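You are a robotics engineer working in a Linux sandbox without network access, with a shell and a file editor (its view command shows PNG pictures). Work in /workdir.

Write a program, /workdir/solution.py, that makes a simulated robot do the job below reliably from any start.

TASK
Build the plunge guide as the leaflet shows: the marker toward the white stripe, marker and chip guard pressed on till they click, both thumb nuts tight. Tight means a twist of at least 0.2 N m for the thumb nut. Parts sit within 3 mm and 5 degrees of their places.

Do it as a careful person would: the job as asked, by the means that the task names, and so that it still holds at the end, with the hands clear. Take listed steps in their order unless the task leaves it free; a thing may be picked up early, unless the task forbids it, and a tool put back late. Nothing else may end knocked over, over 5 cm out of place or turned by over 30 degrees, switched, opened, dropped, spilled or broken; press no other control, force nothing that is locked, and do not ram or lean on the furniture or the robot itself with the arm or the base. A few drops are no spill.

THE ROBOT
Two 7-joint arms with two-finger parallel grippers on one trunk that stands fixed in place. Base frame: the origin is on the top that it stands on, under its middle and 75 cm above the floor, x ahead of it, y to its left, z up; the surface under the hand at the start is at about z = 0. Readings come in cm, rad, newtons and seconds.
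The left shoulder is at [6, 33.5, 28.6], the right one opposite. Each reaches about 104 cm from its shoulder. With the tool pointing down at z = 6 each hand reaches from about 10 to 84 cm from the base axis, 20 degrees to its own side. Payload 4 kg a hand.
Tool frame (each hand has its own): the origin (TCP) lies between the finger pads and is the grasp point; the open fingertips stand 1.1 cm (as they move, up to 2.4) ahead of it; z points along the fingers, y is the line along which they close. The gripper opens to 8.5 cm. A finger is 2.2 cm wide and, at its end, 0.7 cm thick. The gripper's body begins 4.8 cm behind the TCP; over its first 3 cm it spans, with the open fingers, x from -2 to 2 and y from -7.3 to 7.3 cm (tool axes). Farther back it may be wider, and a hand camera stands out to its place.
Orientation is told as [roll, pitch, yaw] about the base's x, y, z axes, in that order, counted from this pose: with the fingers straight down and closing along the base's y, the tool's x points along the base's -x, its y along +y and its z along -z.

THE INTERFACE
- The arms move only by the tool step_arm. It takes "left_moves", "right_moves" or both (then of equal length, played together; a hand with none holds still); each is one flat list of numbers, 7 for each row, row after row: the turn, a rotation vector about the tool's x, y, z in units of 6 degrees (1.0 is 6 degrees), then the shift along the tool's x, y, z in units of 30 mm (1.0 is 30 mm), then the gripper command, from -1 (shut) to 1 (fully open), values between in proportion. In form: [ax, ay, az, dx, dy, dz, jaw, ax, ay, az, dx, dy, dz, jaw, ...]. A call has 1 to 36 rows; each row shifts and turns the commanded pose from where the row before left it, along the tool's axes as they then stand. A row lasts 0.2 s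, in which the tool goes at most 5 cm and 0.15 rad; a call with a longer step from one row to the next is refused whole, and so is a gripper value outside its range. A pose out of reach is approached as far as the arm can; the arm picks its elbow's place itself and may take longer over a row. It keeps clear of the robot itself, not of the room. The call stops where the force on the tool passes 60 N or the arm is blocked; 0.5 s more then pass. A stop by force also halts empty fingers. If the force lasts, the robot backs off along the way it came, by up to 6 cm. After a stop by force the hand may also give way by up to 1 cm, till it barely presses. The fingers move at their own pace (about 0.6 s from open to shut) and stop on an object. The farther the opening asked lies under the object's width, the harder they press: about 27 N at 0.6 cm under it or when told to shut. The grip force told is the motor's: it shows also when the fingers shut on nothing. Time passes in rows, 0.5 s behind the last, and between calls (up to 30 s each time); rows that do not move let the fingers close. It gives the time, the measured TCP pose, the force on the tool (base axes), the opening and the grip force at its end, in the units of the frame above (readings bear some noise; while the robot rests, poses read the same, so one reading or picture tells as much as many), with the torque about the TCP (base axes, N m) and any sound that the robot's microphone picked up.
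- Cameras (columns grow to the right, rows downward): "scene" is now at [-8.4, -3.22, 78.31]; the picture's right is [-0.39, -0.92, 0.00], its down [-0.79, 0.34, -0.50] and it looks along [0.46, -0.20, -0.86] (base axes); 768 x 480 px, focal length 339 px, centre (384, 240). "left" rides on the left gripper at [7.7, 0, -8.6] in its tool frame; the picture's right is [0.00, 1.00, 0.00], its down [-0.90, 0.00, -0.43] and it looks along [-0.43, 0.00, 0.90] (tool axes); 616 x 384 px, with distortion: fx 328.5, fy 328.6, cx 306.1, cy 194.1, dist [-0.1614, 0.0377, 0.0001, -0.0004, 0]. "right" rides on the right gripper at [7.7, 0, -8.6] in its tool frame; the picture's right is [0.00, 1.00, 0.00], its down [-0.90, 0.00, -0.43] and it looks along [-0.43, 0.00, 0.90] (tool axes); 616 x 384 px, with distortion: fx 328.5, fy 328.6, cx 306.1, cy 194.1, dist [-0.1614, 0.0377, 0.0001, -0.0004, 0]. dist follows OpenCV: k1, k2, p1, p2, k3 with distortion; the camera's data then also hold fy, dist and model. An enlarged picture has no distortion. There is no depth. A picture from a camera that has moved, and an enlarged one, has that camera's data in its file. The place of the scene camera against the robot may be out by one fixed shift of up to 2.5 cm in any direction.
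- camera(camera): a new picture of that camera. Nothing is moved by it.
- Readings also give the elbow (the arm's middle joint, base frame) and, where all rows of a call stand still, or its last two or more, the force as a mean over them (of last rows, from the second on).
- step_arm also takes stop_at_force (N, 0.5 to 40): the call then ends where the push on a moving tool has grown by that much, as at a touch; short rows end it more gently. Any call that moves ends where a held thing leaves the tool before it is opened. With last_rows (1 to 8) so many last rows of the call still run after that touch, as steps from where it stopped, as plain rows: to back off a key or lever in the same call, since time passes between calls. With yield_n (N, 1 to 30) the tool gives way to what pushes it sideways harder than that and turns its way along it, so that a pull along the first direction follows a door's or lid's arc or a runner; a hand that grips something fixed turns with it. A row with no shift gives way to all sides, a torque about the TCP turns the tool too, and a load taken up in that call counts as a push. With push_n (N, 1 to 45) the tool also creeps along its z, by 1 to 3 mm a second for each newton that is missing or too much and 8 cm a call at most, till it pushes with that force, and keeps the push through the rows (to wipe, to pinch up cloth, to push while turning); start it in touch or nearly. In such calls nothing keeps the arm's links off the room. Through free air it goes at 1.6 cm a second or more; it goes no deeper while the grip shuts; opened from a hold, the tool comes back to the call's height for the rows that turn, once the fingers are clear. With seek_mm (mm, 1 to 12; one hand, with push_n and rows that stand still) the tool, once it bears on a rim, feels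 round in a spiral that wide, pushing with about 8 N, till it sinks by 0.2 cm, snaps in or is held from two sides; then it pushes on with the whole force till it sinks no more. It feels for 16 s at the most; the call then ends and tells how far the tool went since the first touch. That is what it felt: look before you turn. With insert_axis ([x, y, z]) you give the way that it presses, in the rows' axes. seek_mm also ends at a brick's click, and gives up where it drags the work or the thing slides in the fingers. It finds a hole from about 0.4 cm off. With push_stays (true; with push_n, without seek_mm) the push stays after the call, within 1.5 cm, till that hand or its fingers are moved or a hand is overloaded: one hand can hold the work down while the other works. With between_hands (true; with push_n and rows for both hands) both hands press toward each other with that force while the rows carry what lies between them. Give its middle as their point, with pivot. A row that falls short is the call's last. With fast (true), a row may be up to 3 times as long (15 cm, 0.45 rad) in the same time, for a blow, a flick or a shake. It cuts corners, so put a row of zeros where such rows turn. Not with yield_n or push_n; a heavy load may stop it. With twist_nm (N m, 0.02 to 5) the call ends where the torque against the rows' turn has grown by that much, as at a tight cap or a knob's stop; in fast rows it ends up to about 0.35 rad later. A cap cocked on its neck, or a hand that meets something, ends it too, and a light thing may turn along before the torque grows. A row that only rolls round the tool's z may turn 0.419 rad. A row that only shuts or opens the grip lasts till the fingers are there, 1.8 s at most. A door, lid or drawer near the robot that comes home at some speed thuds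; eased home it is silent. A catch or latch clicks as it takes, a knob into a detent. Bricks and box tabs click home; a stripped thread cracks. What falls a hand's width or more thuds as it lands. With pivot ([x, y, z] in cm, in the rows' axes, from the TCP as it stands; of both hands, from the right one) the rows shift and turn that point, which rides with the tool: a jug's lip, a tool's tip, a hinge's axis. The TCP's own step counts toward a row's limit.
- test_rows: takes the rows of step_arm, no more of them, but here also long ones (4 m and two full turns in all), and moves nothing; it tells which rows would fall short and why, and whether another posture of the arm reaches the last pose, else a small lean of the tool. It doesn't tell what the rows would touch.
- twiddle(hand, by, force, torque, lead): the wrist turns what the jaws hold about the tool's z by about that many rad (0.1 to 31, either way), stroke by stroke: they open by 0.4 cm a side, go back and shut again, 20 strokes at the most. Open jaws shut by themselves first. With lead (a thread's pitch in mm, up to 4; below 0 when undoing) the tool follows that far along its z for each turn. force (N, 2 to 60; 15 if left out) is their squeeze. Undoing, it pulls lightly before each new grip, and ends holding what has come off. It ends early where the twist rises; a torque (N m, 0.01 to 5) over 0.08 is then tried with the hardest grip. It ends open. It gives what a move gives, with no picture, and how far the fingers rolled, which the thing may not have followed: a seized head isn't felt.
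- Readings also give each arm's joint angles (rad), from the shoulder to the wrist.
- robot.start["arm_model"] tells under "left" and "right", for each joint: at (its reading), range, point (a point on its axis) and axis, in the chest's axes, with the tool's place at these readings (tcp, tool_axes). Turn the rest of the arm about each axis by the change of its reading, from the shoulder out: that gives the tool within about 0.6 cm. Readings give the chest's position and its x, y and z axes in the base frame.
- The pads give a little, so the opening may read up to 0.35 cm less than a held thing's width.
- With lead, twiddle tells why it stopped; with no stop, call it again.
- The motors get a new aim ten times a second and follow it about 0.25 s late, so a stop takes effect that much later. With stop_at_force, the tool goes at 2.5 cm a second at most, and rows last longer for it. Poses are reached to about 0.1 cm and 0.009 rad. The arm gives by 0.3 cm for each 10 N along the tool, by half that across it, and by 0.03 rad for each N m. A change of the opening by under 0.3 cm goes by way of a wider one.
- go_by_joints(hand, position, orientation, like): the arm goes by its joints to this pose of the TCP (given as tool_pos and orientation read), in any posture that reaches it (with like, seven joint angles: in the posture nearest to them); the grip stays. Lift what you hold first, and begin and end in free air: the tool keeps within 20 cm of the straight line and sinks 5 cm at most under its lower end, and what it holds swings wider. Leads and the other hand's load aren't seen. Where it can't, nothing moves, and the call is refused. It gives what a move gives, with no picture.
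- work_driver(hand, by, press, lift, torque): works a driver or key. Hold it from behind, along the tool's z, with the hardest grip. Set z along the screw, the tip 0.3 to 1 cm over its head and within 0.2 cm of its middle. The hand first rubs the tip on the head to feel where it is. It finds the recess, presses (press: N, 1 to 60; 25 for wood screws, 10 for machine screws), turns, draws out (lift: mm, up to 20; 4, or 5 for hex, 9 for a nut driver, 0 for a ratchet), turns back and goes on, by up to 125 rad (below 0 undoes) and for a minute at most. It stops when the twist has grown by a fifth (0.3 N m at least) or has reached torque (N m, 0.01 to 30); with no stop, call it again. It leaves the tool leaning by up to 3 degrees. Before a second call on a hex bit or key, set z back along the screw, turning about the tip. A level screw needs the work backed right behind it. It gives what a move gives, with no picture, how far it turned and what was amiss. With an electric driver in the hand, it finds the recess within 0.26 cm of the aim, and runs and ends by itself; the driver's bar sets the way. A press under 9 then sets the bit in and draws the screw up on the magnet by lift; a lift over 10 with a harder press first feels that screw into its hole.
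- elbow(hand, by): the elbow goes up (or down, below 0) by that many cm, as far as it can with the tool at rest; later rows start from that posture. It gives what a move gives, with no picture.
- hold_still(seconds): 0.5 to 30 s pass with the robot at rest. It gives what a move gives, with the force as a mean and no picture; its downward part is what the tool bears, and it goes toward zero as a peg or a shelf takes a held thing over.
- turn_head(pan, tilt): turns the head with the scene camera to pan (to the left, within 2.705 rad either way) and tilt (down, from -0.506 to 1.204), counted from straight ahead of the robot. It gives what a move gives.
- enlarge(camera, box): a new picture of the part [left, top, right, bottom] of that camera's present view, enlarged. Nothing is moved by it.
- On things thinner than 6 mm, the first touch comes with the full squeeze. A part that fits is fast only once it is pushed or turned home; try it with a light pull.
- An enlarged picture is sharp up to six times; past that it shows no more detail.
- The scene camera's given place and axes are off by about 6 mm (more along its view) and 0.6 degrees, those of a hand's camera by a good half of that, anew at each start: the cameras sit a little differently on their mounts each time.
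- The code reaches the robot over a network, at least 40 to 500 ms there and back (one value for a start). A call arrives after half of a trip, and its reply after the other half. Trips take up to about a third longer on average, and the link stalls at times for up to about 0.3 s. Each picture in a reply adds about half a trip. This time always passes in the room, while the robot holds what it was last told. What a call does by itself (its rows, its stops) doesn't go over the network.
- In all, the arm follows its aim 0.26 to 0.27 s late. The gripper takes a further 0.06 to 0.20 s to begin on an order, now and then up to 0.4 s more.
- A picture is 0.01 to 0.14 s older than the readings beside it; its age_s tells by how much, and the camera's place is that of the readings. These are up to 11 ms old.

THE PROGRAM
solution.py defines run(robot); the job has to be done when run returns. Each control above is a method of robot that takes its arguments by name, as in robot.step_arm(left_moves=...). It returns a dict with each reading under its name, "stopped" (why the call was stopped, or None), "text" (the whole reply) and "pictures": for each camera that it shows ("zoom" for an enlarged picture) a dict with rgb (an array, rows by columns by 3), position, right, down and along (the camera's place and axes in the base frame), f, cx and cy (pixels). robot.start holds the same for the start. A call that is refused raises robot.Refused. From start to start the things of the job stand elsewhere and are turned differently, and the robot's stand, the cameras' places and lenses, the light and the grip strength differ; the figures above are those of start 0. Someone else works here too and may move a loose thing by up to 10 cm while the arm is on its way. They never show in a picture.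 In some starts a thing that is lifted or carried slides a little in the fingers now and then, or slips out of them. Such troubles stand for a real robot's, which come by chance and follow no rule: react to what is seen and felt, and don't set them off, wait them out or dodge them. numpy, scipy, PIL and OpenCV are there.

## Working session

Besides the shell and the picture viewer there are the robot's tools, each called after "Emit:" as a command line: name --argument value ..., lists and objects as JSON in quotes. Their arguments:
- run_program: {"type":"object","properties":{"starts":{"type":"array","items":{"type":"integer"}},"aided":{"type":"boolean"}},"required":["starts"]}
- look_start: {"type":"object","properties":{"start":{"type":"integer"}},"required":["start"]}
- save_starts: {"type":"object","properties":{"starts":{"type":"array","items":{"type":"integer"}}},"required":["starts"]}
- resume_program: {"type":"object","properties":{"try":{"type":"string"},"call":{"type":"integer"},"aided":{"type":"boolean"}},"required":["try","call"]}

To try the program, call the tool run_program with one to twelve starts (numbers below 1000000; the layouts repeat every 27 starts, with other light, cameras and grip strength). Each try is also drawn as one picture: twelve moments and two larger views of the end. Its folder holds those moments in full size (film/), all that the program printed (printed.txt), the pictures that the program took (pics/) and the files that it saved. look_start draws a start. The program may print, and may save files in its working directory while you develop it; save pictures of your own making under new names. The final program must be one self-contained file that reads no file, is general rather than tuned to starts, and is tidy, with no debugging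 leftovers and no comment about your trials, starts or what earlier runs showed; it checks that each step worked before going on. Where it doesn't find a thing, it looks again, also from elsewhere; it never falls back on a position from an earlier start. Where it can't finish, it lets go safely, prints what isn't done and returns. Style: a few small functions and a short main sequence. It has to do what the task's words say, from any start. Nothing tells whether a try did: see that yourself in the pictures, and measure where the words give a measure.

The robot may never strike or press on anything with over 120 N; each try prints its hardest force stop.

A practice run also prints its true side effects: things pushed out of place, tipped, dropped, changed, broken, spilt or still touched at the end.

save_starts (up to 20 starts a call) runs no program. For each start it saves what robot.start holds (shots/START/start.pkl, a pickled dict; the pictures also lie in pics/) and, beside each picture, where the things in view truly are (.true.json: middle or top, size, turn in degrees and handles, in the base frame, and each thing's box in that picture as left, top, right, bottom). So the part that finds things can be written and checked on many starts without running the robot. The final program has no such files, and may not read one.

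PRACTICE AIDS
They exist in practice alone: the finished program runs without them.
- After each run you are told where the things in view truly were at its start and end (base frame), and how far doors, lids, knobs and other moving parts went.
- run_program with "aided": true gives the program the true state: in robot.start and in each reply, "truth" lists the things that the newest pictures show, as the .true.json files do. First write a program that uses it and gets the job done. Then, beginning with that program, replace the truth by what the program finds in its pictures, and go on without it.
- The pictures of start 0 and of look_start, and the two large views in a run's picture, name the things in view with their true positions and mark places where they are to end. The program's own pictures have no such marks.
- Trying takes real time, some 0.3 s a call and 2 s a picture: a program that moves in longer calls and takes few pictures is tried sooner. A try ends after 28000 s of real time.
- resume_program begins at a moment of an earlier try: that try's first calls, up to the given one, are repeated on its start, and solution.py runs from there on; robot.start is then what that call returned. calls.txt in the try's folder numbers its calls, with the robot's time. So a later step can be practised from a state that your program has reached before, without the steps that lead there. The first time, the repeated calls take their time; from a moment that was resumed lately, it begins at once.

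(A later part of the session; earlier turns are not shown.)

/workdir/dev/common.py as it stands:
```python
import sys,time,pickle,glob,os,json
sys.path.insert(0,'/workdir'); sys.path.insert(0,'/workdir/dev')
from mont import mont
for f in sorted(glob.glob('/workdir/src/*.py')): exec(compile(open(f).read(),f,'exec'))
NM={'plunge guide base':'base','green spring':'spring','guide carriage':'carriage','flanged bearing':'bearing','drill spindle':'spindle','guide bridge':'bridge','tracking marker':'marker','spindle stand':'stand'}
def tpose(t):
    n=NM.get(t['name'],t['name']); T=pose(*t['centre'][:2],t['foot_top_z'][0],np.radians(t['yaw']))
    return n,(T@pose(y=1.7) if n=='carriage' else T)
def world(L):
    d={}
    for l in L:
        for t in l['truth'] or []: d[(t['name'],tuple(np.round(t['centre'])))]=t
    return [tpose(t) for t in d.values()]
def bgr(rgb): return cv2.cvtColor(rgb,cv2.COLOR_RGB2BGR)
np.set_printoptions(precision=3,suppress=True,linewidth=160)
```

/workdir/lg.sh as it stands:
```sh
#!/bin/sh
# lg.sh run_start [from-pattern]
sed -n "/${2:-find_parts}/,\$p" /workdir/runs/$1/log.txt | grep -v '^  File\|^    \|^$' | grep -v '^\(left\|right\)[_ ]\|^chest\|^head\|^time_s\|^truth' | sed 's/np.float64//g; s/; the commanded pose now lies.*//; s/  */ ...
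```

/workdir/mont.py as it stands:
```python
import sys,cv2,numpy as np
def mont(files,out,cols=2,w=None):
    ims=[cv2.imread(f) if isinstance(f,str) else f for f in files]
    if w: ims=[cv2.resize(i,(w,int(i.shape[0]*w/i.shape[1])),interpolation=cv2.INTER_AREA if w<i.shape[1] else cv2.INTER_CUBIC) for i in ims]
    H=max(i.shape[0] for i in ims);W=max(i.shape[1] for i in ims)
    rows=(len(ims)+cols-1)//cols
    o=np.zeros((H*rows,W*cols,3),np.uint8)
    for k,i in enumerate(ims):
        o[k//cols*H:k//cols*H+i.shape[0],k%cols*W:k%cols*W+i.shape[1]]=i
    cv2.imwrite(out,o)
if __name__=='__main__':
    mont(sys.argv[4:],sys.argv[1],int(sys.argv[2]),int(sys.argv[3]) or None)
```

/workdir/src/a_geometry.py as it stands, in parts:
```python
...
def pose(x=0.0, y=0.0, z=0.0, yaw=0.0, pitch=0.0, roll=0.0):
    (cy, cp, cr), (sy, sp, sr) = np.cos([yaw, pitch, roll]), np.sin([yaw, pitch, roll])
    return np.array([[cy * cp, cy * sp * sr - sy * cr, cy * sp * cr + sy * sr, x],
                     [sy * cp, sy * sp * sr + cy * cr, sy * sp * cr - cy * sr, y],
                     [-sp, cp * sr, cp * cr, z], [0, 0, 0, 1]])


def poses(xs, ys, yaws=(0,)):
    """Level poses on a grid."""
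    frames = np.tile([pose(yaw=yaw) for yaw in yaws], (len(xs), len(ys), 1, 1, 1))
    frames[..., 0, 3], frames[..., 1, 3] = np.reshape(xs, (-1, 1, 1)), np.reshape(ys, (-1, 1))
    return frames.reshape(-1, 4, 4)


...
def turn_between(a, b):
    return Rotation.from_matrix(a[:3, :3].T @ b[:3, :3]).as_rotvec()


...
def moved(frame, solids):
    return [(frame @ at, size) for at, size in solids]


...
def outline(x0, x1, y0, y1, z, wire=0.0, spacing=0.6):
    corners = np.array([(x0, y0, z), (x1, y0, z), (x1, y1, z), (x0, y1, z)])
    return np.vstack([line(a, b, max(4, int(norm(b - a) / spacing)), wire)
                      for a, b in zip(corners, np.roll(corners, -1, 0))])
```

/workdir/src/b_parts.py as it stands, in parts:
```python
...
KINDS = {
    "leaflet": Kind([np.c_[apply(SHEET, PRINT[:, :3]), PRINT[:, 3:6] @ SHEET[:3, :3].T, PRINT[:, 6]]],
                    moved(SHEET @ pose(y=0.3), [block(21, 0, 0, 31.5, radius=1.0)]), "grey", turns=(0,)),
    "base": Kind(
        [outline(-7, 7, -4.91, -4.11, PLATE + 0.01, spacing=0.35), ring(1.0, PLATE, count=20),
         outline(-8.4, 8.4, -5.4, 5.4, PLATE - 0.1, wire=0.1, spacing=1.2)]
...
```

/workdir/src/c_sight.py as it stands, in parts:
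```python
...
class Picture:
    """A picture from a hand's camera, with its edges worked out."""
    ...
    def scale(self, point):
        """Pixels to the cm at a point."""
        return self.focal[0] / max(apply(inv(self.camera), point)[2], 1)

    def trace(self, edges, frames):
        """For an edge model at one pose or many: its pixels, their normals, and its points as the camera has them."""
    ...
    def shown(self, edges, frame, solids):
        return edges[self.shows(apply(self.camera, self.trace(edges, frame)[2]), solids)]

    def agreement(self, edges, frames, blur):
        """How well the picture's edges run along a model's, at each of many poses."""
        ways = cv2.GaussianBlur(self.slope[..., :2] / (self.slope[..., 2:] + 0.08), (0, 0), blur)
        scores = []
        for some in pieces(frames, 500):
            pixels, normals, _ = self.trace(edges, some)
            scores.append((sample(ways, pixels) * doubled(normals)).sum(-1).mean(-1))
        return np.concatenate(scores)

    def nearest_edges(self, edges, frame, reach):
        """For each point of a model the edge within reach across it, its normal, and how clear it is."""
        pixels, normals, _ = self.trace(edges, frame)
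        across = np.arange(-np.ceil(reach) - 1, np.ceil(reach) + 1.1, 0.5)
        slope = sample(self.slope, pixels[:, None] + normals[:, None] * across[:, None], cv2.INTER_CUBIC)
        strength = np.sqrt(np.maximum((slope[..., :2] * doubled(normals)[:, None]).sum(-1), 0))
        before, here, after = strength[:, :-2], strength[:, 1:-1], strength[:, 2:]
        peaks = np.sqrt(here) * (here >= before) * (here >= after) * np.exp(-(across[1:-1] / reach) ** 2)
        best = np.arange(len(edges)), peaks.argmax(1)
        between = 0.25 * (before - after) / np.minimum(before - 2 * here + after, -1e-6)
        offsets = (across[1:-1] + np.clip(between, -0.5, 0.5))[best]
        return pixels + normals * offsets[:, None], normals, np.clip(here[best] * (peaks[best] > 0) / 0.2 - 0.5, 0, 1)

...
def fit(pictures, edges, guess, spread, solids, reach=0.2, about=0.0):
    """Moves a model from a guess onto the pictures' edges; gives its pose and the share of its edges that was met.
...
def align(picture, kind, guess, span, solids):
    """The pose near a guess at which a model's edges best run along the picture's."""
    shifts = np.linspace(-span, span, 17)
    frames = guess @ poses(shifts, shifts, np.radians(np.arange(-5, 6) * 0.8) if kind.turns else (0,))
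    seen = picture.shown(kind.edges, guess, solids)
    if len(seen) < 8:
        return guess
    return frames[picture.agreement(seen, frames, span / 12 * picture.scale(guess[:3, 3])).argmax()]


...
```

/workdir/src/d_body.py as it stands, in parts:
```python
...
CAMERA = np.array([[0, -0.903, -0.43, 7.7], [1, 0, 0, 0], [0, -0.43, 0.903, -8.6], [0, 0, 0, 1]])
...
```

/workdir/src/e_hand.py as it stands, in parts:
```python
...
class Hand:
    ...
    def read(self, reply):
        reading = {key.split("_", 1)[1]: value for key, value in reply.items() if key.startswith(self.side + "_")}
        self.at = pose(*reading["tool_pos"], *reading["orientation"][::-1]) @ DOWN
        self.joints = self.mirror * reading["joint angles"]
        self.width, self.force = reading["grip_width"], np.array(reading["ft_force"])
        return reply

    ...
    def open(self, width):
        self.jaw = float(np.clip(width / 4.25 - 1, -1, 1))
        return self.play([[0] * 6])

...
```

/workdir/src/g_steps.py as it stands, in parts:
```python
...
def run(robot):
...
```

View /workdir/runs/010_start12/film.png

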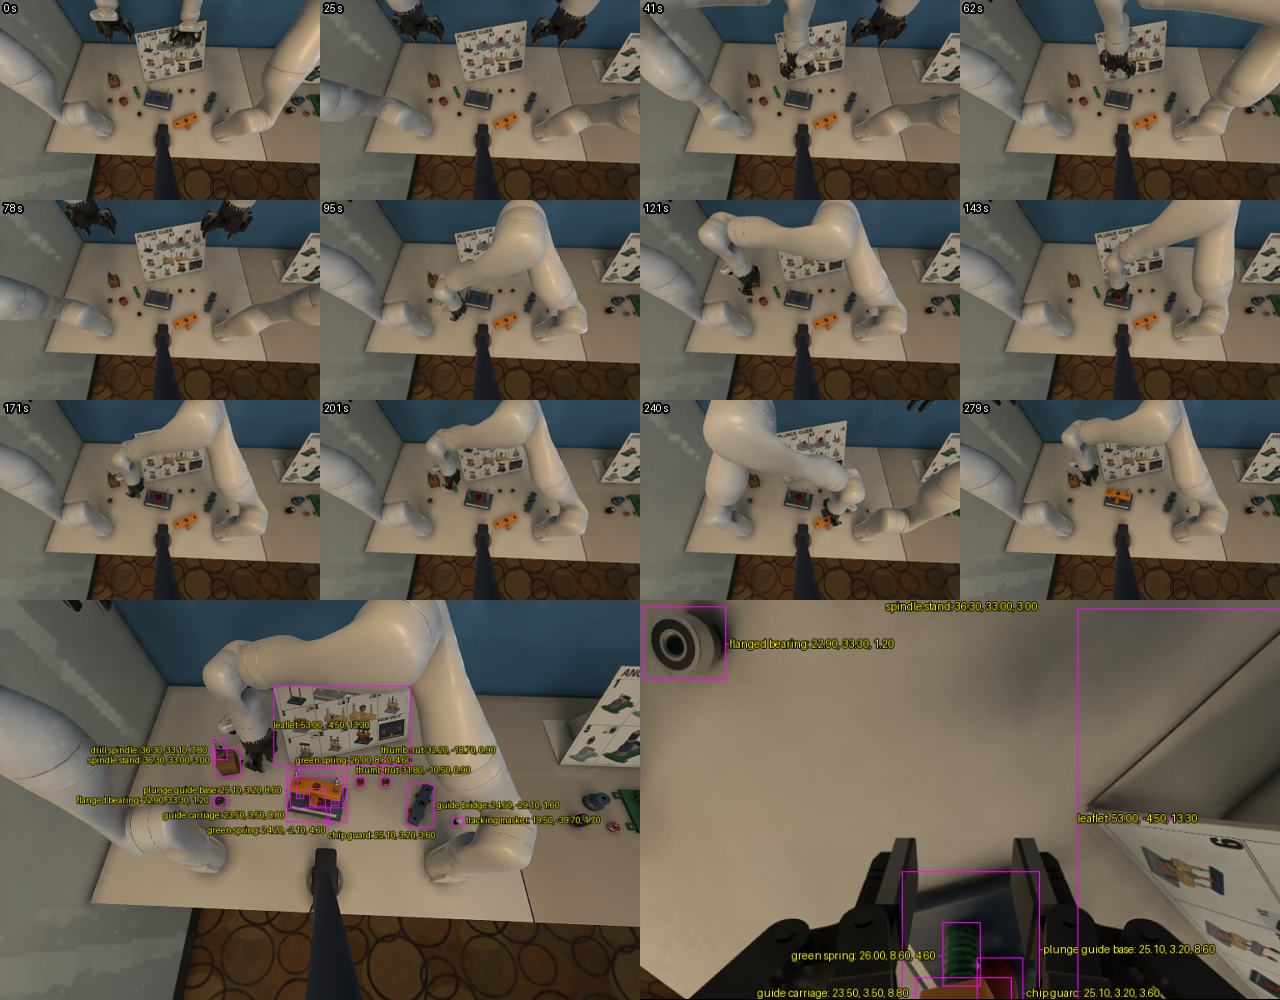

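```bash
cd /workdir; ./lg.sh 010_start12 'fit#7' 150 | head -16;  ./lg.sh 010_start5 'fit#0' 150 | head -26
cat >> dev/common.py <<'E'
class H:
    def __init__(s,l,mount=None): s.at=l['at']; s.width=l['width']; s.mount=l['mount'] if mount is None else mount; s.side=l['side']
_L={}
def load(run):
    if run not in _L: _L[run]=pickle.load(open(f'/workdir/runs/{run}/log.pkl','rb'))
    return _L[run]
def pic(run,n,mount=None):
    l=load(run)['pics'][n]; return Picture({**l['pic'],'rgb':cv2.imdecode(l['pic']['rgb'],1)},H(l,mount))
def overlay(p,edges=None,T=None,solids=None,k=1.,label=''):
    im=cv2.resize(bgr(np.clip(255*(p.rgb/255)**.7,0,255).astype('u1')),None,fx=k,fy=k,interpolation=cv2.INTER_CUBIC)
    if edges is not None:
        e=p.shown(edges,T,solids)
        for u in p.trace(e,T)[0]: cv2.circle(im,tuple(int(v) for v in np.round(((u+.5)*k-.5)*8)),9,(0,255,255) ,-1,cv2.LINE_AA,3)
    cv2.putText(im,label,(4,16),0,.55,(255,0,255),2); return im
def showfit(run,i,k=1.,refit=False):
    f=load(run)['fits'][i]; p=pic(run,f['pics'][0],f['mount']); e=KINDS[f['name']].edges; T,sh=f['T'],f['share']
    if refit: T,sh=fit([p],e,f['guess'],f['spread'],f['solids'],*f['a'],**f['k'])
    return overlay(p,e,T,f['solids'],k,f"{run[-3:]}#{i} {f['name']} {sh:.2f}")
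E
cat > dev/sf.py <<'E'
exec(open('/workdir/dev/common.py').read())
ims=[]; re='-r' in sys.argv
for a in sys.argv[1:]:
    if a[0]=='-': continue
    if '_' in a: run=a
    elif a[0]=='p': ims.append(overlay(pic(run,int(a[1:])),label=a))
    else: ims.append(showfit(run,int(a),refit=re))
mont(ims,'/tmp/a.png',3 if len(ims)>4 else 2)
E
python3 dev/sf.py 010_start12 46 47 49 50 34 36 37 43 39 010_start5 22 25 26
```

```text
[28 73s] fit#7 chip guard r 0.92 at [22.91 24.98 0. ] d [0.02 0.01 0. ] [0. 0. 0.] true-off [ 0.01 -0.02 0. ] tilt 0
[29 73s] fit#8 carriage r 0.62 at [ 11.94 -13.24 0. ] d [ 0.02 -0.05 0. ] [ 0. 0. -0.1] true-off [-0.12 -0.02 0. ] tilt 0 yaw -0.5
[30 73s] fit#9 carriage l 0.60 at [ 12. -13.14 0. ] d [-0.02 -0.04 0. ] [0. 0. 0.5] true-off [-0.06 0.09 0. ] tilt 0 yaw -0.7
[31 73s] fit#10 bridge r 0.79 at [ 24.57 -29.06 1. ] d [-0.04 -0.01 0. ] [ 0. 0. -0.2] true-off [-0.03 0.04 0. ] tilt 0 yaw 179.8
[32 73s] fit#11 thumb nut r 0.99 at [ 32.22 -18.66 0. ] d [0.01 0.03 0. ] [0. 0. 0.] true-off [0.02 0.04 0. ] tilt 0
[33 73s] fit#12 thumb nut r 0.99 at [ 31.78 -10.49 0. ] d [-0.04 -0.03 0. ] [0. 0. 0.] true-off [-0.02 0.01 0. ] tilt 0
[34 73s] fit#13 spring l 0.91 at [27.04 16.12 0. ] d [-0. 0.01 0. ] [0. 0. 0.] true-off [ 0.24 0.12 -0.15] tilt 0
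[35 73s] fit#14 spring l 0.91 at [31.11 18.31 0. ] d [0. 0.02 0. ] [0. 0. 0.] true-off [ 0.21 0.21 -0.15] tilt 0
[36 73s] fit#15 stand l 0.75 at [36.35 32.95 0. ] d [ 0.02 -0. 0. ] [0. 0. 0.5] true-off [ 0.05 -0.05 0. ] tilt 0 yaw 90.0
[37 73s] fit#16 bearing l 0.98 at [22.96 33.37 0. ] d [-0.02 -0.02 0. ] [0. 0. 0.] true-off [0.06 0.07 0. ] tilt 0
[38 73s] fit#17 drill bush r 0.95 at [14.86 14.13 0. ] d [-0.03 -0.01 0. ] [0. 0. 0.] true-off [0.06 0.03 0. ] tilt 0
[39 73s] fit#18 marker l 0.46 at [16.27 14.62 0. ] d [-0.02 0.03 0. ] [0. 0. 0.] true-off [-3.23 54.32 -0.02] tilt 0
[40 73s] fit#19 marker r 0.54 at [ 19.8 -39.45 0. ] d [0.01 0.03 0. ] [0. 0. 0.] true-off [ 0.3 0.25 -0.02] tilt 0
[41 73s] fit#20 marker l 0.55 at [31.92 18.74 0. ] d [-0.12 0.01 0. ] [0. 0. 0.] true-off [12.42 58.44 -0.02] tilt 0
[42 73s] fit#21 marker r 0.22 at [25.74 24.35 0. ] d [-0.02 0.01 0. ] [0. 0. 0.] true-off [ 6.24 64.05 -0.02] tilt 0
[42 73s] find_parts done cpu 6.8
[9 25s] fit#0 base r 0.85 at [26.99 17.59 0. ] d [0.01 0.04 0. ] [ 0. 0. -0.1] true-off [ 0.49 -0.51 0. ] tilt 0 yaw -1.0
[11 32s] fit#1 base l 0.87 at [26.77 17.78 -0.76] d [ 0.08 -0.18 -0.76] [ 0.3 -0.1 0. ] true-off [ 0.22 -0.32 -0.76] tilt 0 yaw -0.2
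[13 38s] fit#2 base l 0.73 at [26.55 17.5 -0.08] d [ 0.17 0. -0.08] [ 0.1 -0.8 0.1] true-off [ 0.02 -0.49 -0.08] tilt 0 yaw -0.1
[15 44s] fit#3 base l 0.78 at [26.15 17.86 -0.1 ] d [ 0.05 -0.04 -0.1 ] [-0.1 -0.6 -0.1] true-off [-0.36 -0.14 -0.1 ] tilt 0 yaw -0.2
[16 49s] calibrate left done (array([ 0.12, -0.1 , -0.3 ]), array([-0.012, -0.01 , -0.004])) cpu 0.9
[18 56s] fit#4 base r 0.86 at [26.4 18.33 0. ] d [ 0.01 -0.01 0. ] [-0. 0.2 0.1] true-off [-0.09 0.21 0. ] tilt 0 yaw -0.9
[20 63s] fit#5 base r 0.86 at [26.85 18.03 0.02] d [0.09 0.09 0.02] [ 0.2 -0.1 0.1] true-off [ 0.32 -0.06 0.02] tilt 0 yaw -0.9
[22 68s] fit#6 base r 0.88 at [26.58 17.65 -0.05] d [ 0.11 0.05 -0.05] [-0.1 -0.3 0.1] true-off [ 0.08 -0.41 -0.05] tilt 0 yaw -0.9
[23 75s] calibrate right done (array([-0.16, 0.13, 0.07]), array([-0.002, -0.003, -0.001])) cpu 1.0
[28 82s] fit#7 chip guard r 0.86 at [26.92 41.14 0. ] d [-0. 0.04 0. ] [0. 0. 0.] true-off [ 0.42 -0.06 0. ] tilt 0
[29 82s] fit#8 carriage r 0.64 at [17.63 -0.65 0. ] d [ 0.02 -0. 0. ] [0. 0. 0.2] true-off [-0.07 0.04 0. ] tilt 0 yaw -0.2
[30 82s] fit#9 carriage l 0.52 at [18.05 -0.51 0. ] d [ 0.02 -0.03 0. ] [0. 0. 0.] true-off [0.36 0.14 0. ] tilt 0 yaw 1.2
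[31 82s] fit#10 bridge r 0.74 at [ 25.76 -16.2 1. ] d [0.02 0.03 0. ] [0. 0. 0.1] true-off [-0.14 0. 0. ] tilt 0 yaw 179.7
[32 82s] fit#11 thumb nut r 0.97 at [30.87 3.96 0. ] d [0.02 0.03 0. ] [0. 0. 0.] true-off [ 0.07 -0.04 0. ] tilt 0
[33 82s] fit#12 thumb nut r 1.00 at [30.22 -4.76 0. ] d [-0.03 -0.01 0. ] [0. 0. 0.] true-off [ 0.02 -0.06 0. ] tilt 0
[34 82s] fit#13 spring l 0.90 at [21.12 33.07 0. ] d [-0.03 -0.01 0. ] [0. 0. 0.] true-off [ 0.32 -0.03 -0.15] tilt 0
[35 82s] fit#14 spring l 0.91 at [31.08 30.75 0. ] d [ 0.01 -0. 0. ] [0. 0. 0.] true-off [ 0.28 0.15 -0.15] tilt 0
[36 82s] fit#15 stand l 0.59 at [36.43 43.45 0. ] d [-0.01 -0.04 0. ] [0. 0. 0.1] true-off [ 0.03 -0.25 0. ] tilt 0 yaw 89.9
[37 82s] fit#16 stand r 0.69 at [36.79 43.62 0. ] d [-0.02 0.07 0. ] [ 0. 0. -0.1] true-off [ 0.39 -0.08 0. ] tilt 0 yaw 88.9
[38 82s] fit#17 bearing l 0.99 at [15.99 50.76 0. ] d [-0.01 -0.01 0. ] [0. 0. 0.] true-off [-0.01 -0.24 0. ] tilt 0
[39 82s] fit#18 drill bush l 0.43 at [15.79 27.48 0. ] d [-0. -0.02 0. ] [0. 0. 0.] true-off [1.79 0.78 0. ] tilt 0
[40 82s] fit#19 drill bush l 1.00 at [14.18 26.57 0. ] d [0.01 0. 0. ] [0. 0. 0.] true-off [ 0.18 -0.13 0. ] tilt 0
[41 82s] fit#20 marker l 0.90 at [31.01 -9.97 0. ] d [0.02 0.03 0. ] [0. 0. 0.] true-off [ 0.31 0.63 -0.02] tilt 0
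[41 82s] find_parts done cpu 7.3
[41 82s] plan drill bush done ('right', (40.0)) cpu 0.8
[47 112s] fit#21 drill bush r 0.92 at [14.03 26.57 0. ] d [ 0.04 -0. 0. ] [0. 0. 0.] true-off [ 0.03 -0.13 0. ] tilt 0
```

View /tmp/a.png

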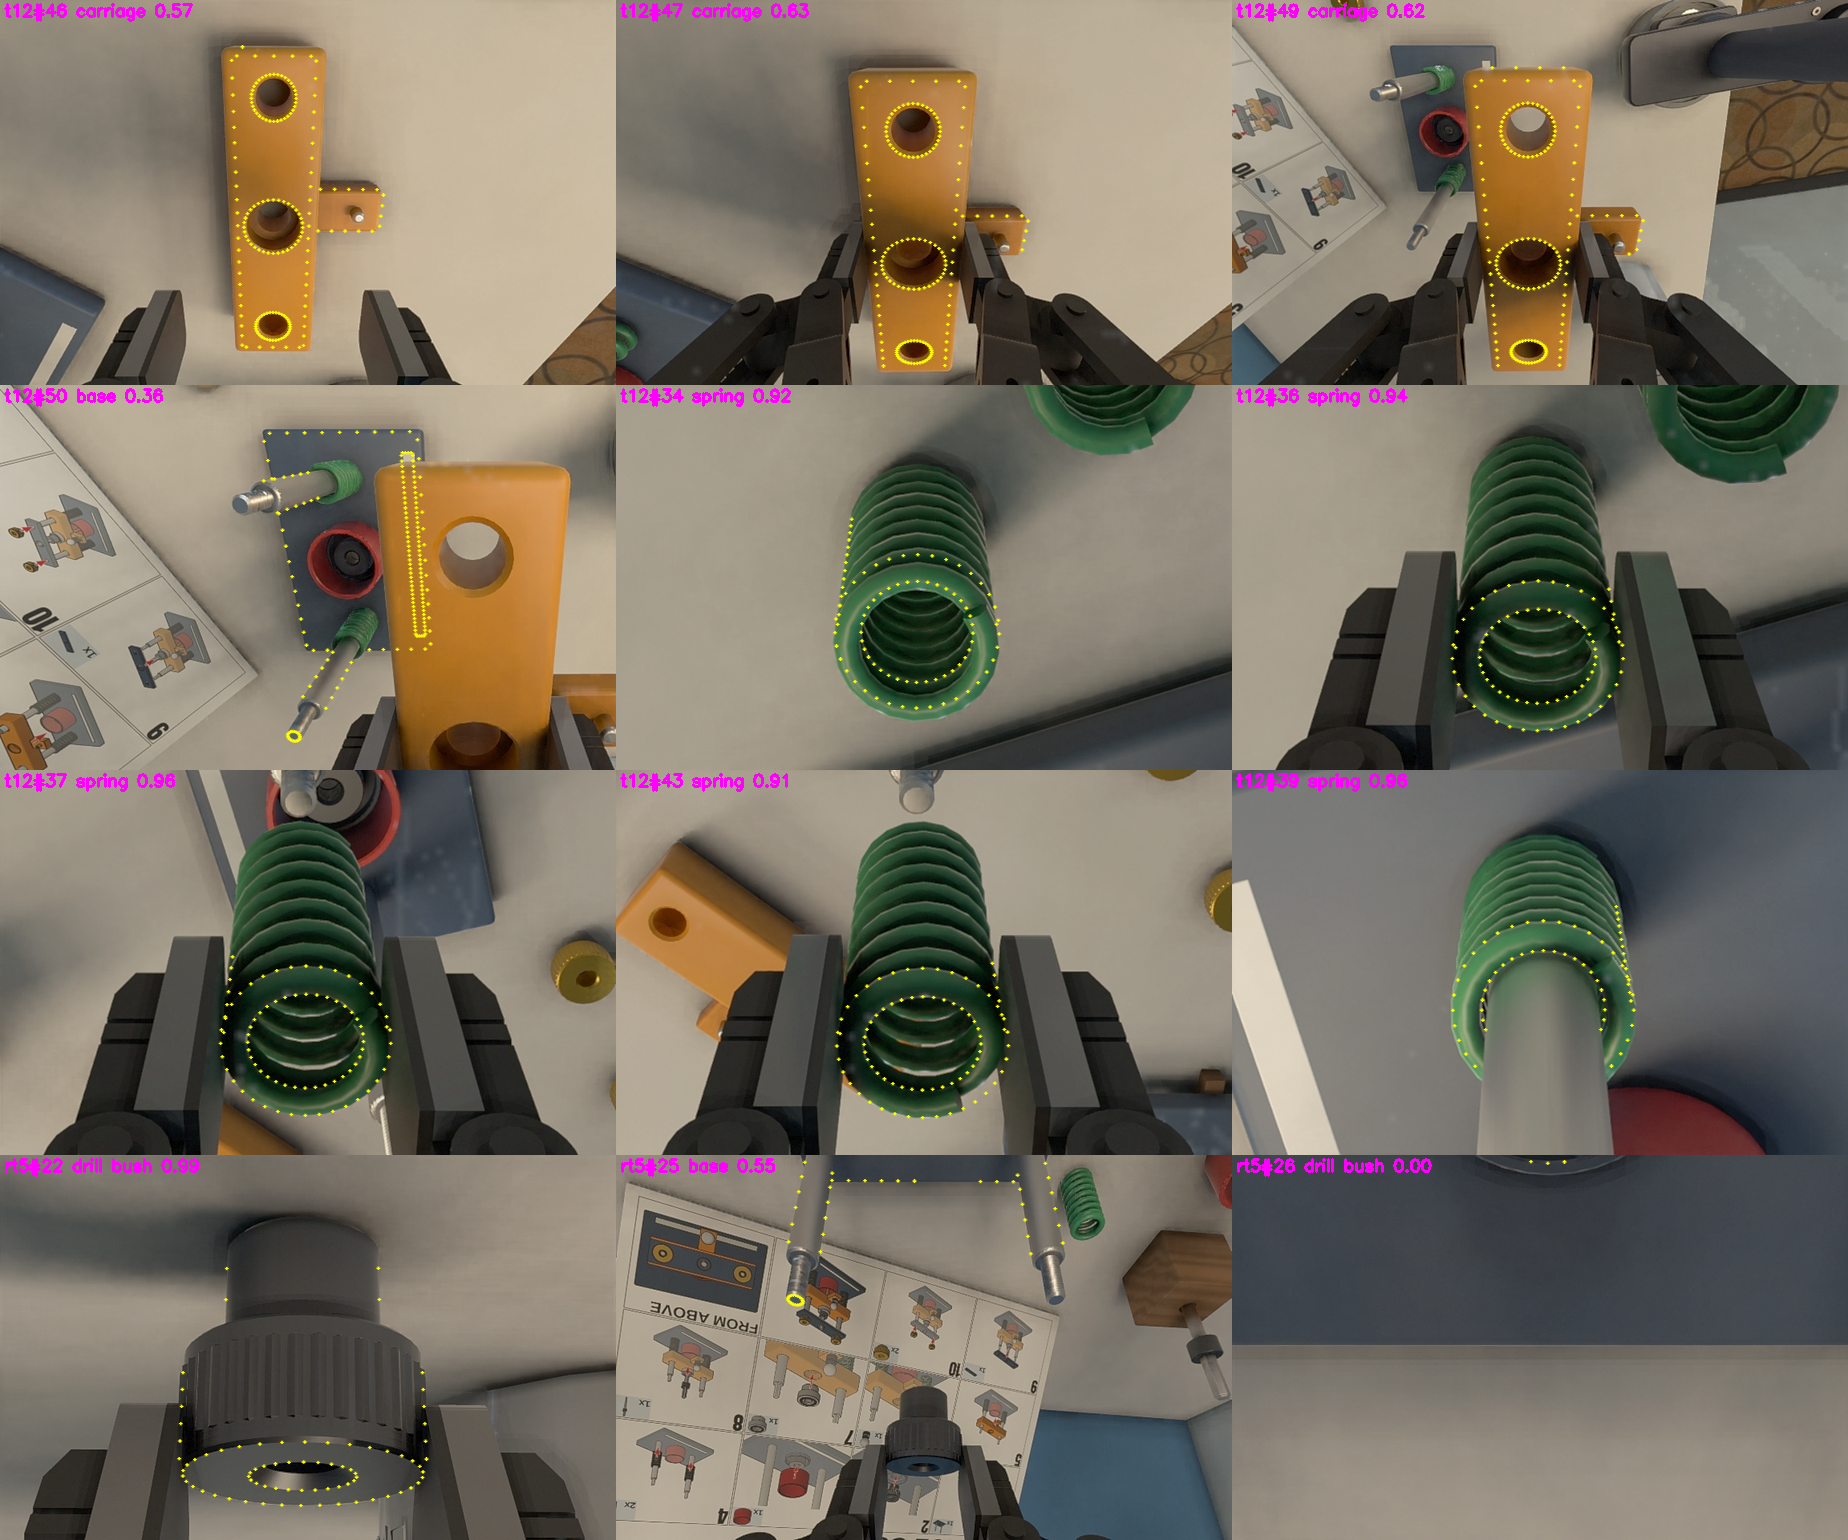

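```bash
cd /workdir; sed -i 's/def overlay(p,edges=None,T=None,solids=None,k=1.,label=..):/def overlay(p,edges=None,T=None,solids=None,k=1.,label="",guess=None):/; s/e=p.shown(edges,T,solids)/e=p.shown(edges,T if guess is None else guess,solids)/; s/{sh:.2f}")/{sh:.2f}",f["guess"])/' dev/common.py
python3 - <<'E'
exec(open('dev/common.py').read())
D=load('010_start5')
for n in range(2,12):
    p=pic('010_start5',n); l=D['pics'][n]; e=inv(l['at']@CAMERA)@p.given
    print(n,l['call'],D['calls'][l['call']-2][0],e[:3,3],turn_between(pose(),e),l['pic']['age_s'],l['at'][:3,3],l['at'][:3,2])
for i in (9,11,13,43,44,45): print(i+1,D['calls'][i][:2],D['calls'][i][2].get('time_s'))
E
python3 dev/sf.py 010_start5 1 2 3 20 010_start12 18 19 20
```

```text
2 6 go_by_joints [ 0.061 -0.06   0.069] [-0.002  0.001  0.003] 0.035 [ 30.92 -21.97  42.06] [ 0.203 -0.001 -0.979]
3 8 go_by_joints [ 0.035 -0.015  0.09 ] [-0.001  0.003  0.001] 0.024 [30.98 22.01 42.06] [ 0.196  0.003 -0.981]
4 9 camera [ 0.061 -0.06   0.069] [-0.001  0.001  0.003] 0.023 [ 30.92 -21.97  42.06] [ 0.203 -0.001 -0.979]
5 11 go_by_joints [ 0.023  0.054 -0.018] [-0.001  0.001  0.001] 0.015 [27.01 17.56 29.99] [ 0.002 -0.002 -1.   ]
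6 13 go_by_joints [ 0.075 -0.023 -0.048] [-0.001 -0.     0.001] 0.023 [27.02 17.59 29.97] [-0.004  0.    -1.   ]
7 15 go_by_joints [-0.039 -0.025 -0.062] [ 0.    -0.001  0.001] 0.031 [26.98 17.55 29.99] [ 0.003  0.001 -1.   ]
8 18 go_by_joints [-0.02   0.071  0.083] [-0.    -0.001  0.001] 0.021 [26.49 17.93 29.96] [ 0.002 -0.001 -1.   ]
9 20 go_by_joints [ 0.093 -0.017  0.092] [-0.002 -0.001  0.001] 0.042 [26.44 17.92 30.  ] [-0.002  0.001 -1.   ]
10 22 go_by_joints [ 0.007 -0.064  0.041] [-0.     0.001  0.001] 0.02 [26.5  17.91 29.95] [-0.001  0.003 -1.   ]
11 25 go_by_joints [ 0.035 -0.01   0.033] [-0.003  0.001  0.001] 0.044 [35.52 39.99 41.98] [ 0.2    0.004 -0.98 ]
10 ('go_by_joints', {'hand': 'left', 'position': [26.987906294848443, 17.592519467996755, 30.0], 'orientation': [0.0, -2.220446049250313e-16, -2.460312835156703], 'like': [0.6332552117727879, -0.09317131065005235, 0.0, 1.9719468027475204, -1.2431476474268622e-16, 1.2628171614923251, -1.3145350302058778]}) 32.1
12 ('go_by_joints', {'hand': 'left', 'position': [26.987906294848443, 17.592519467996755, 30.0], 'orientation': [0.0, -2.220446049250313e-16, 2.42660907042742], 'like': [0.6332552117727881, -0.09317131065005224, 0.0, 1.9719468027475204, 1.04913375656385e-17, 1.2628171614923251, 0.0817283713895851]}) 38.0
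14 ('go_by_joints', {'hand': 'left', 'position': [26.98790629484844, 17.592519467996752, 30.0], 'orientation': [0.0, -2.220446049250313e-16, 1.0303456688319566], 'like': [0.6332552117727884, -0.09317131065005235, 0.0, 1.9719468027475204, 1.2795836804180967e-16, 1.2628171614923251, 1.477991772985048]}) 43.8
44 ('step_arm', {'right_moves': 3}) 103.5
45 ('go_by_joints', {'hand': 'right', 'position': [14.430398308527014, 25.644390162007564, 54.0], 'orientation': [0.0, -0.7000000000000003, 1.8325957145940461], 'like': [1.2385155470158904, 0.2751350646818903, -0.0, 1.018682566505721, -0.38823673414099324, 1.2615441351497392, -2.540885352737191]}) 109.5
46 ('step_arm', {'right_moves': 11}) 112.5
```

View /tmp/a.png

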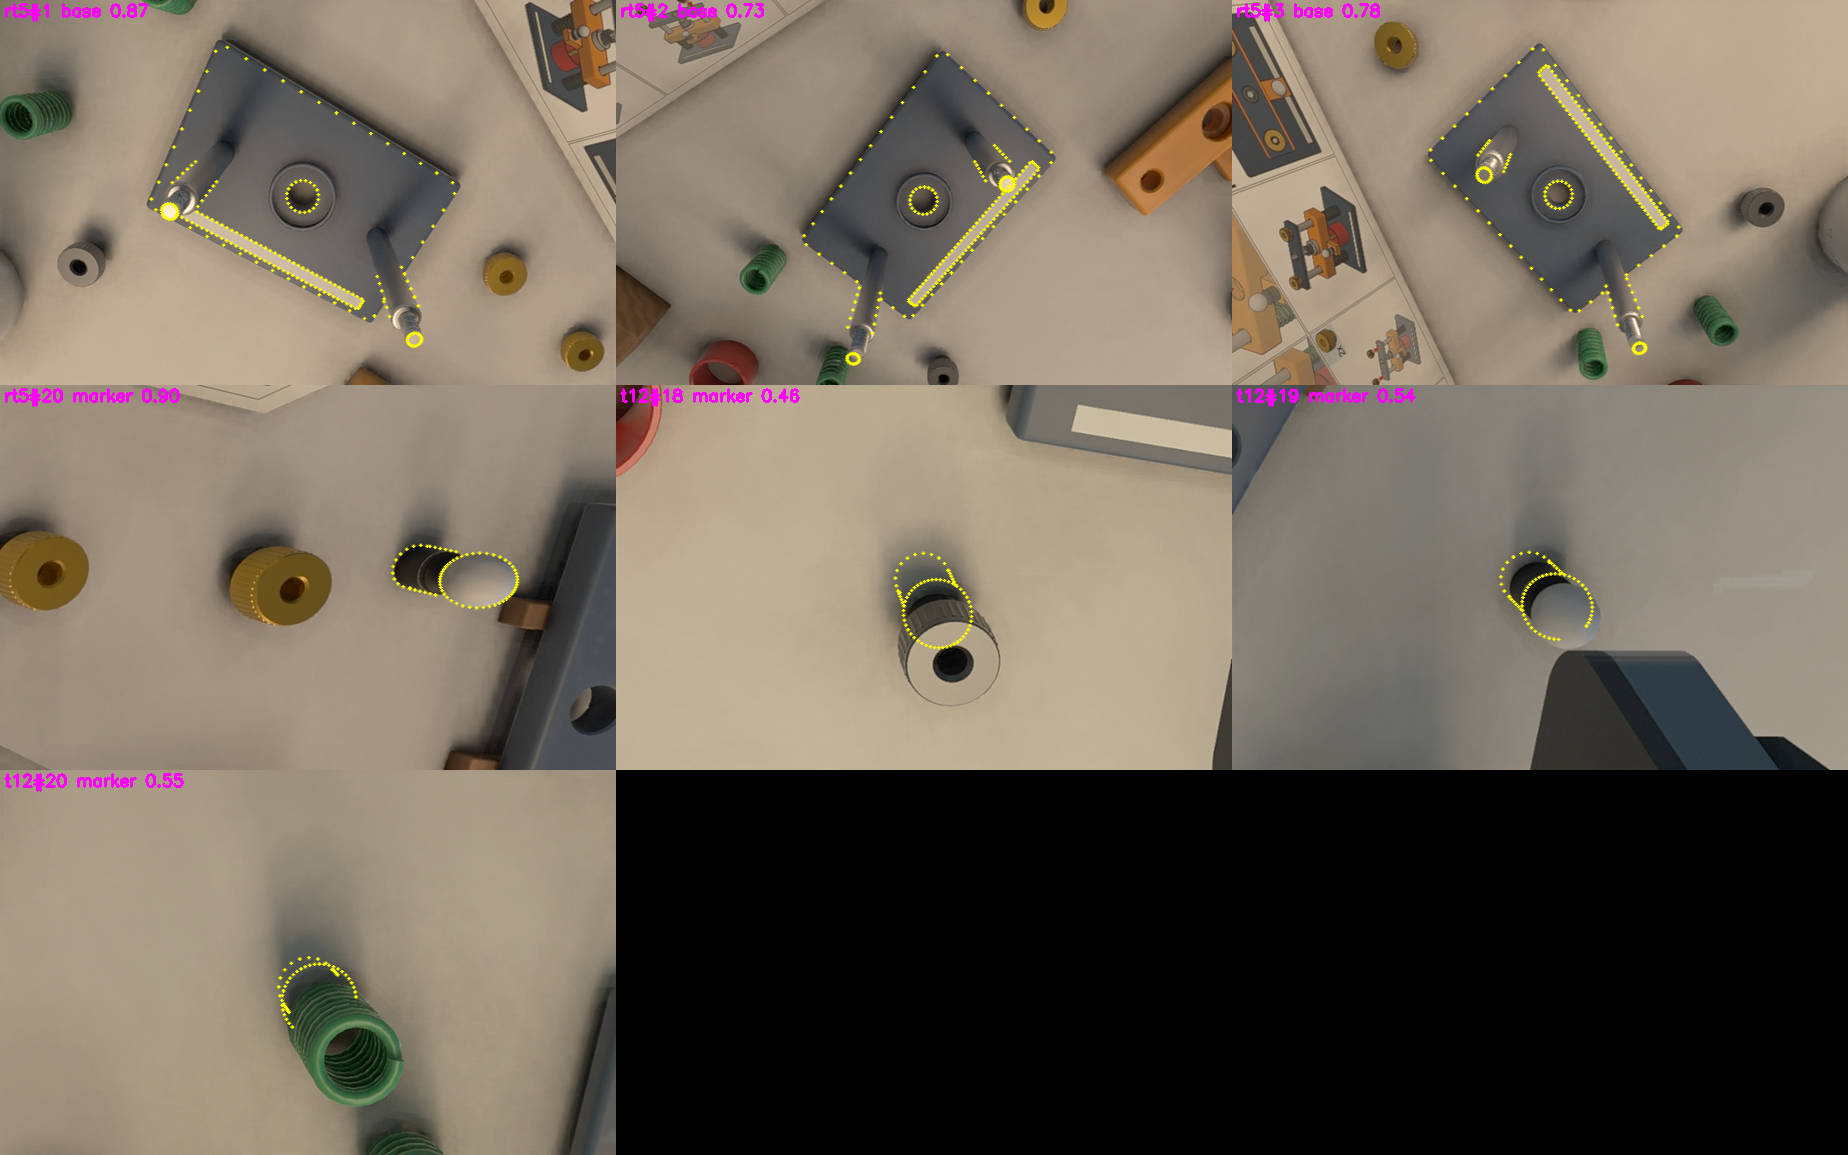

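```bash
cd /workdir; python3 - <<'E'
s=open('src/a_geometry.py').read()
s=s.replace("max(4, int(norm(b - a) / spacing)), wire)","max(4, int(norm(b - a) / spacing)), -wire)")
s=s.replace('''    corners = np.array([(x0, y0, z), (x1, y0, z), (x1, y1, z), (x0, y1, z)])''','''    ends = np.array([(x0, y0, z), (x1, y0, z), (x1, y1, z), (x0, y1, z)])''').replace("zip(corners, np.roll(corners, -1, 0))","zip(ends, np.roll(ends, -1, 0))")
open('src/a_geometry.py','w').write(s)
s=open('src/c_sight.py').read()
s=s.replace('''        ways = cv2.GaussianBlur(self.slope[..., :2] / (self.slope[..., 2:] + 0.08), (0, 0), blur)
''','''        ways = self.slope[..., :2] / (self.slope[..., 2:] + 0.08)
        ways = cv2.GaussianBlur(ways, (0, 0), blur) - soft * cv2.GaussianBlur(ways, (0, 0), 2.5 * blur)
''').replace('''    def agreement(self, edges, frames, blur):
        """How well the picture's edges run along a model's, at each of many poses."""''','''    def agreement(self, edges, frames, blur, soft=0.0):
        """How well the picture's edges run along a model's, at each of many poses. Soft ones can be discounted."""''')
s=s.replace("picture.scale(guess[:3, 3])).argmax()","picture.scale(guess[:3, 3]), 0.8).argmax()")
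s=s.replace("across = np.arange(-np.ceil(reach) - 1, np.ceil(reach) + 1.1, 0.5)","across = np.arange(-np.ceil(reach) - 4, np.ceil(reach) + 4.1, 0.5)")
s=s.replace('''        peaks = np.sqrt(here) * (here >= before) * (here >= after) * np.exp(-(across[1:-1] / reach) ** 2)
''','''        sharp = np.maximum(here - 1.3 * cv2.erode(here, np.ones((1, 17))) - 0.06, 0) * (here >= before) * (here >= after)
        peaks = np.sqrt(sharp) * np.exp(-(across[1:-1] / reach) ** 2)
''').replace("np.clip(here[best] * (peaks[best] > 0) / 0.2 - 0.5, 0, 1)","np.minimum(sharp[best] / 0.15, 1)")
open('src/c_sight.py','w').write(s)
s=open('dev/common.py').read()
s=s.replace("exec(compile(open(f).read(),f,'exec'))","exec(compile(open(f).read().replace('self.edges = np.vstack','self.groups = self.edges; self.edges = np.vstack'),f,'exec'))")
open('dev/common.py','w').write(s)
E
python3 - <<'E'
exec(open('/workdir/dev/common.py').read())
for run in('010_start5','010_start12'):
  D=load(run); print([ (D['calls'][l['call']-2][0][:4],(inv(l['at']@CAMERA)@pic(run,n).given)[:3,3].round(2).tolist()) for n,l in enumerate(D['pics']) if n>27][:7])
  for i in range(1,7):
    f=D['fits'][i]; p=pic(run,f['pics'][0],pose())
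    T,sh=fit([p],KINDS['base'].edges,f['guess'],f['spread'],f['solids'],*f['a']); T2,sh2=fit([p],KINDS['base'].edges,T,f['spread'],moved(T,KINDS['base'].solids),*f['a']); print(run,i,T[:3,3],round(sh,2),T2[:3,3],round(sh2,2),np.degrees(turn_between(f['guess'],T2)))
E
```

```text
[('step', [-0.03, -0.06, -0.02]), ('enla', [-0.03, -0.06, -0.02]), ('step', [-0.04, 0.02, 0.03]), ('enla', [-0.04, 0.02, 0.03]), ('step', [-0.03, -0.12, 0.08])]
010_start5 1 [26.78  17.788 -0.764] 0.89 [26.775 17.783 -0.786] 0.9 [ 0.359 -0.075 -0.001]
010_start5 2 [26.359 17.591 -0.751] 0.96 [26.355 17.585 -0.773] 0.97 [ 0.033 -0.478 -0.027]
010_start5 3 [26.108 17.978 -0.749] 0.88 [26.105 17.973 -0.822] 0.88 [-0.627 -0.376  0.022]
010_start5 4 [26.404 18.333 -0.031] 0.91 [26.403 18.335 -0.033] 0.92 [-0.045  0.193  0.106]
010_start5 5 [26.843 18.029 -0.043] 0.97 [26.844 18.027 -0.045] 0.97 [ 0.245 -0.105  0.097]
010_start5 6 [26.578 17.645 -0.064] 0.96 [26.579 17.641 -0.062] 0.97 [-0.057 -0.286  0.096]
[('step', [0.0, 0.01, 0.07]), ('step', [0.0, 0.04, 0.09]), ('enla', [0.0, 0.04, 0.09]), ('go_b', [0.02, -0.03, 0.08]), ('enla', [0.0, -0.04, 0.08]), ('step', [0.01, -0.01, 0.11]), ('step', [0.04, 0.02, 0.12])]
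010_start12 1 [25.412  3.49   0.071] 0.89 [25.414  3.495  0.073] 0.91 [ 0.458  0.446 -0.076]
010_start12 2 [25.452  2.959  0.049] 0.94 [25.453  2.957  0.048] 0.94 [ 0.583 -0.242 -0.046]
010_start12 3 [24.92   2.851  0.092] 0.92 [24.918  2.843  0.092] 0.94 [-0.217 -0.525 -0.076]
010_start12 4 [25.126  3.687  0.247] 0.95 [25.127  3.692  0.258] 0.96 [ 0.069  0.255 -0.004]
010_start12 5 [25.575  3.323  0.264] 0.97 [25.577  3.324  0.271] 0.97 [0.269 0.034 0.009]
010_start12 6 [25.324  2.796  0.275] 0.86 [25.331  2.793  0.299] 0.86 [ 0.038 -0.12   0.062]
```

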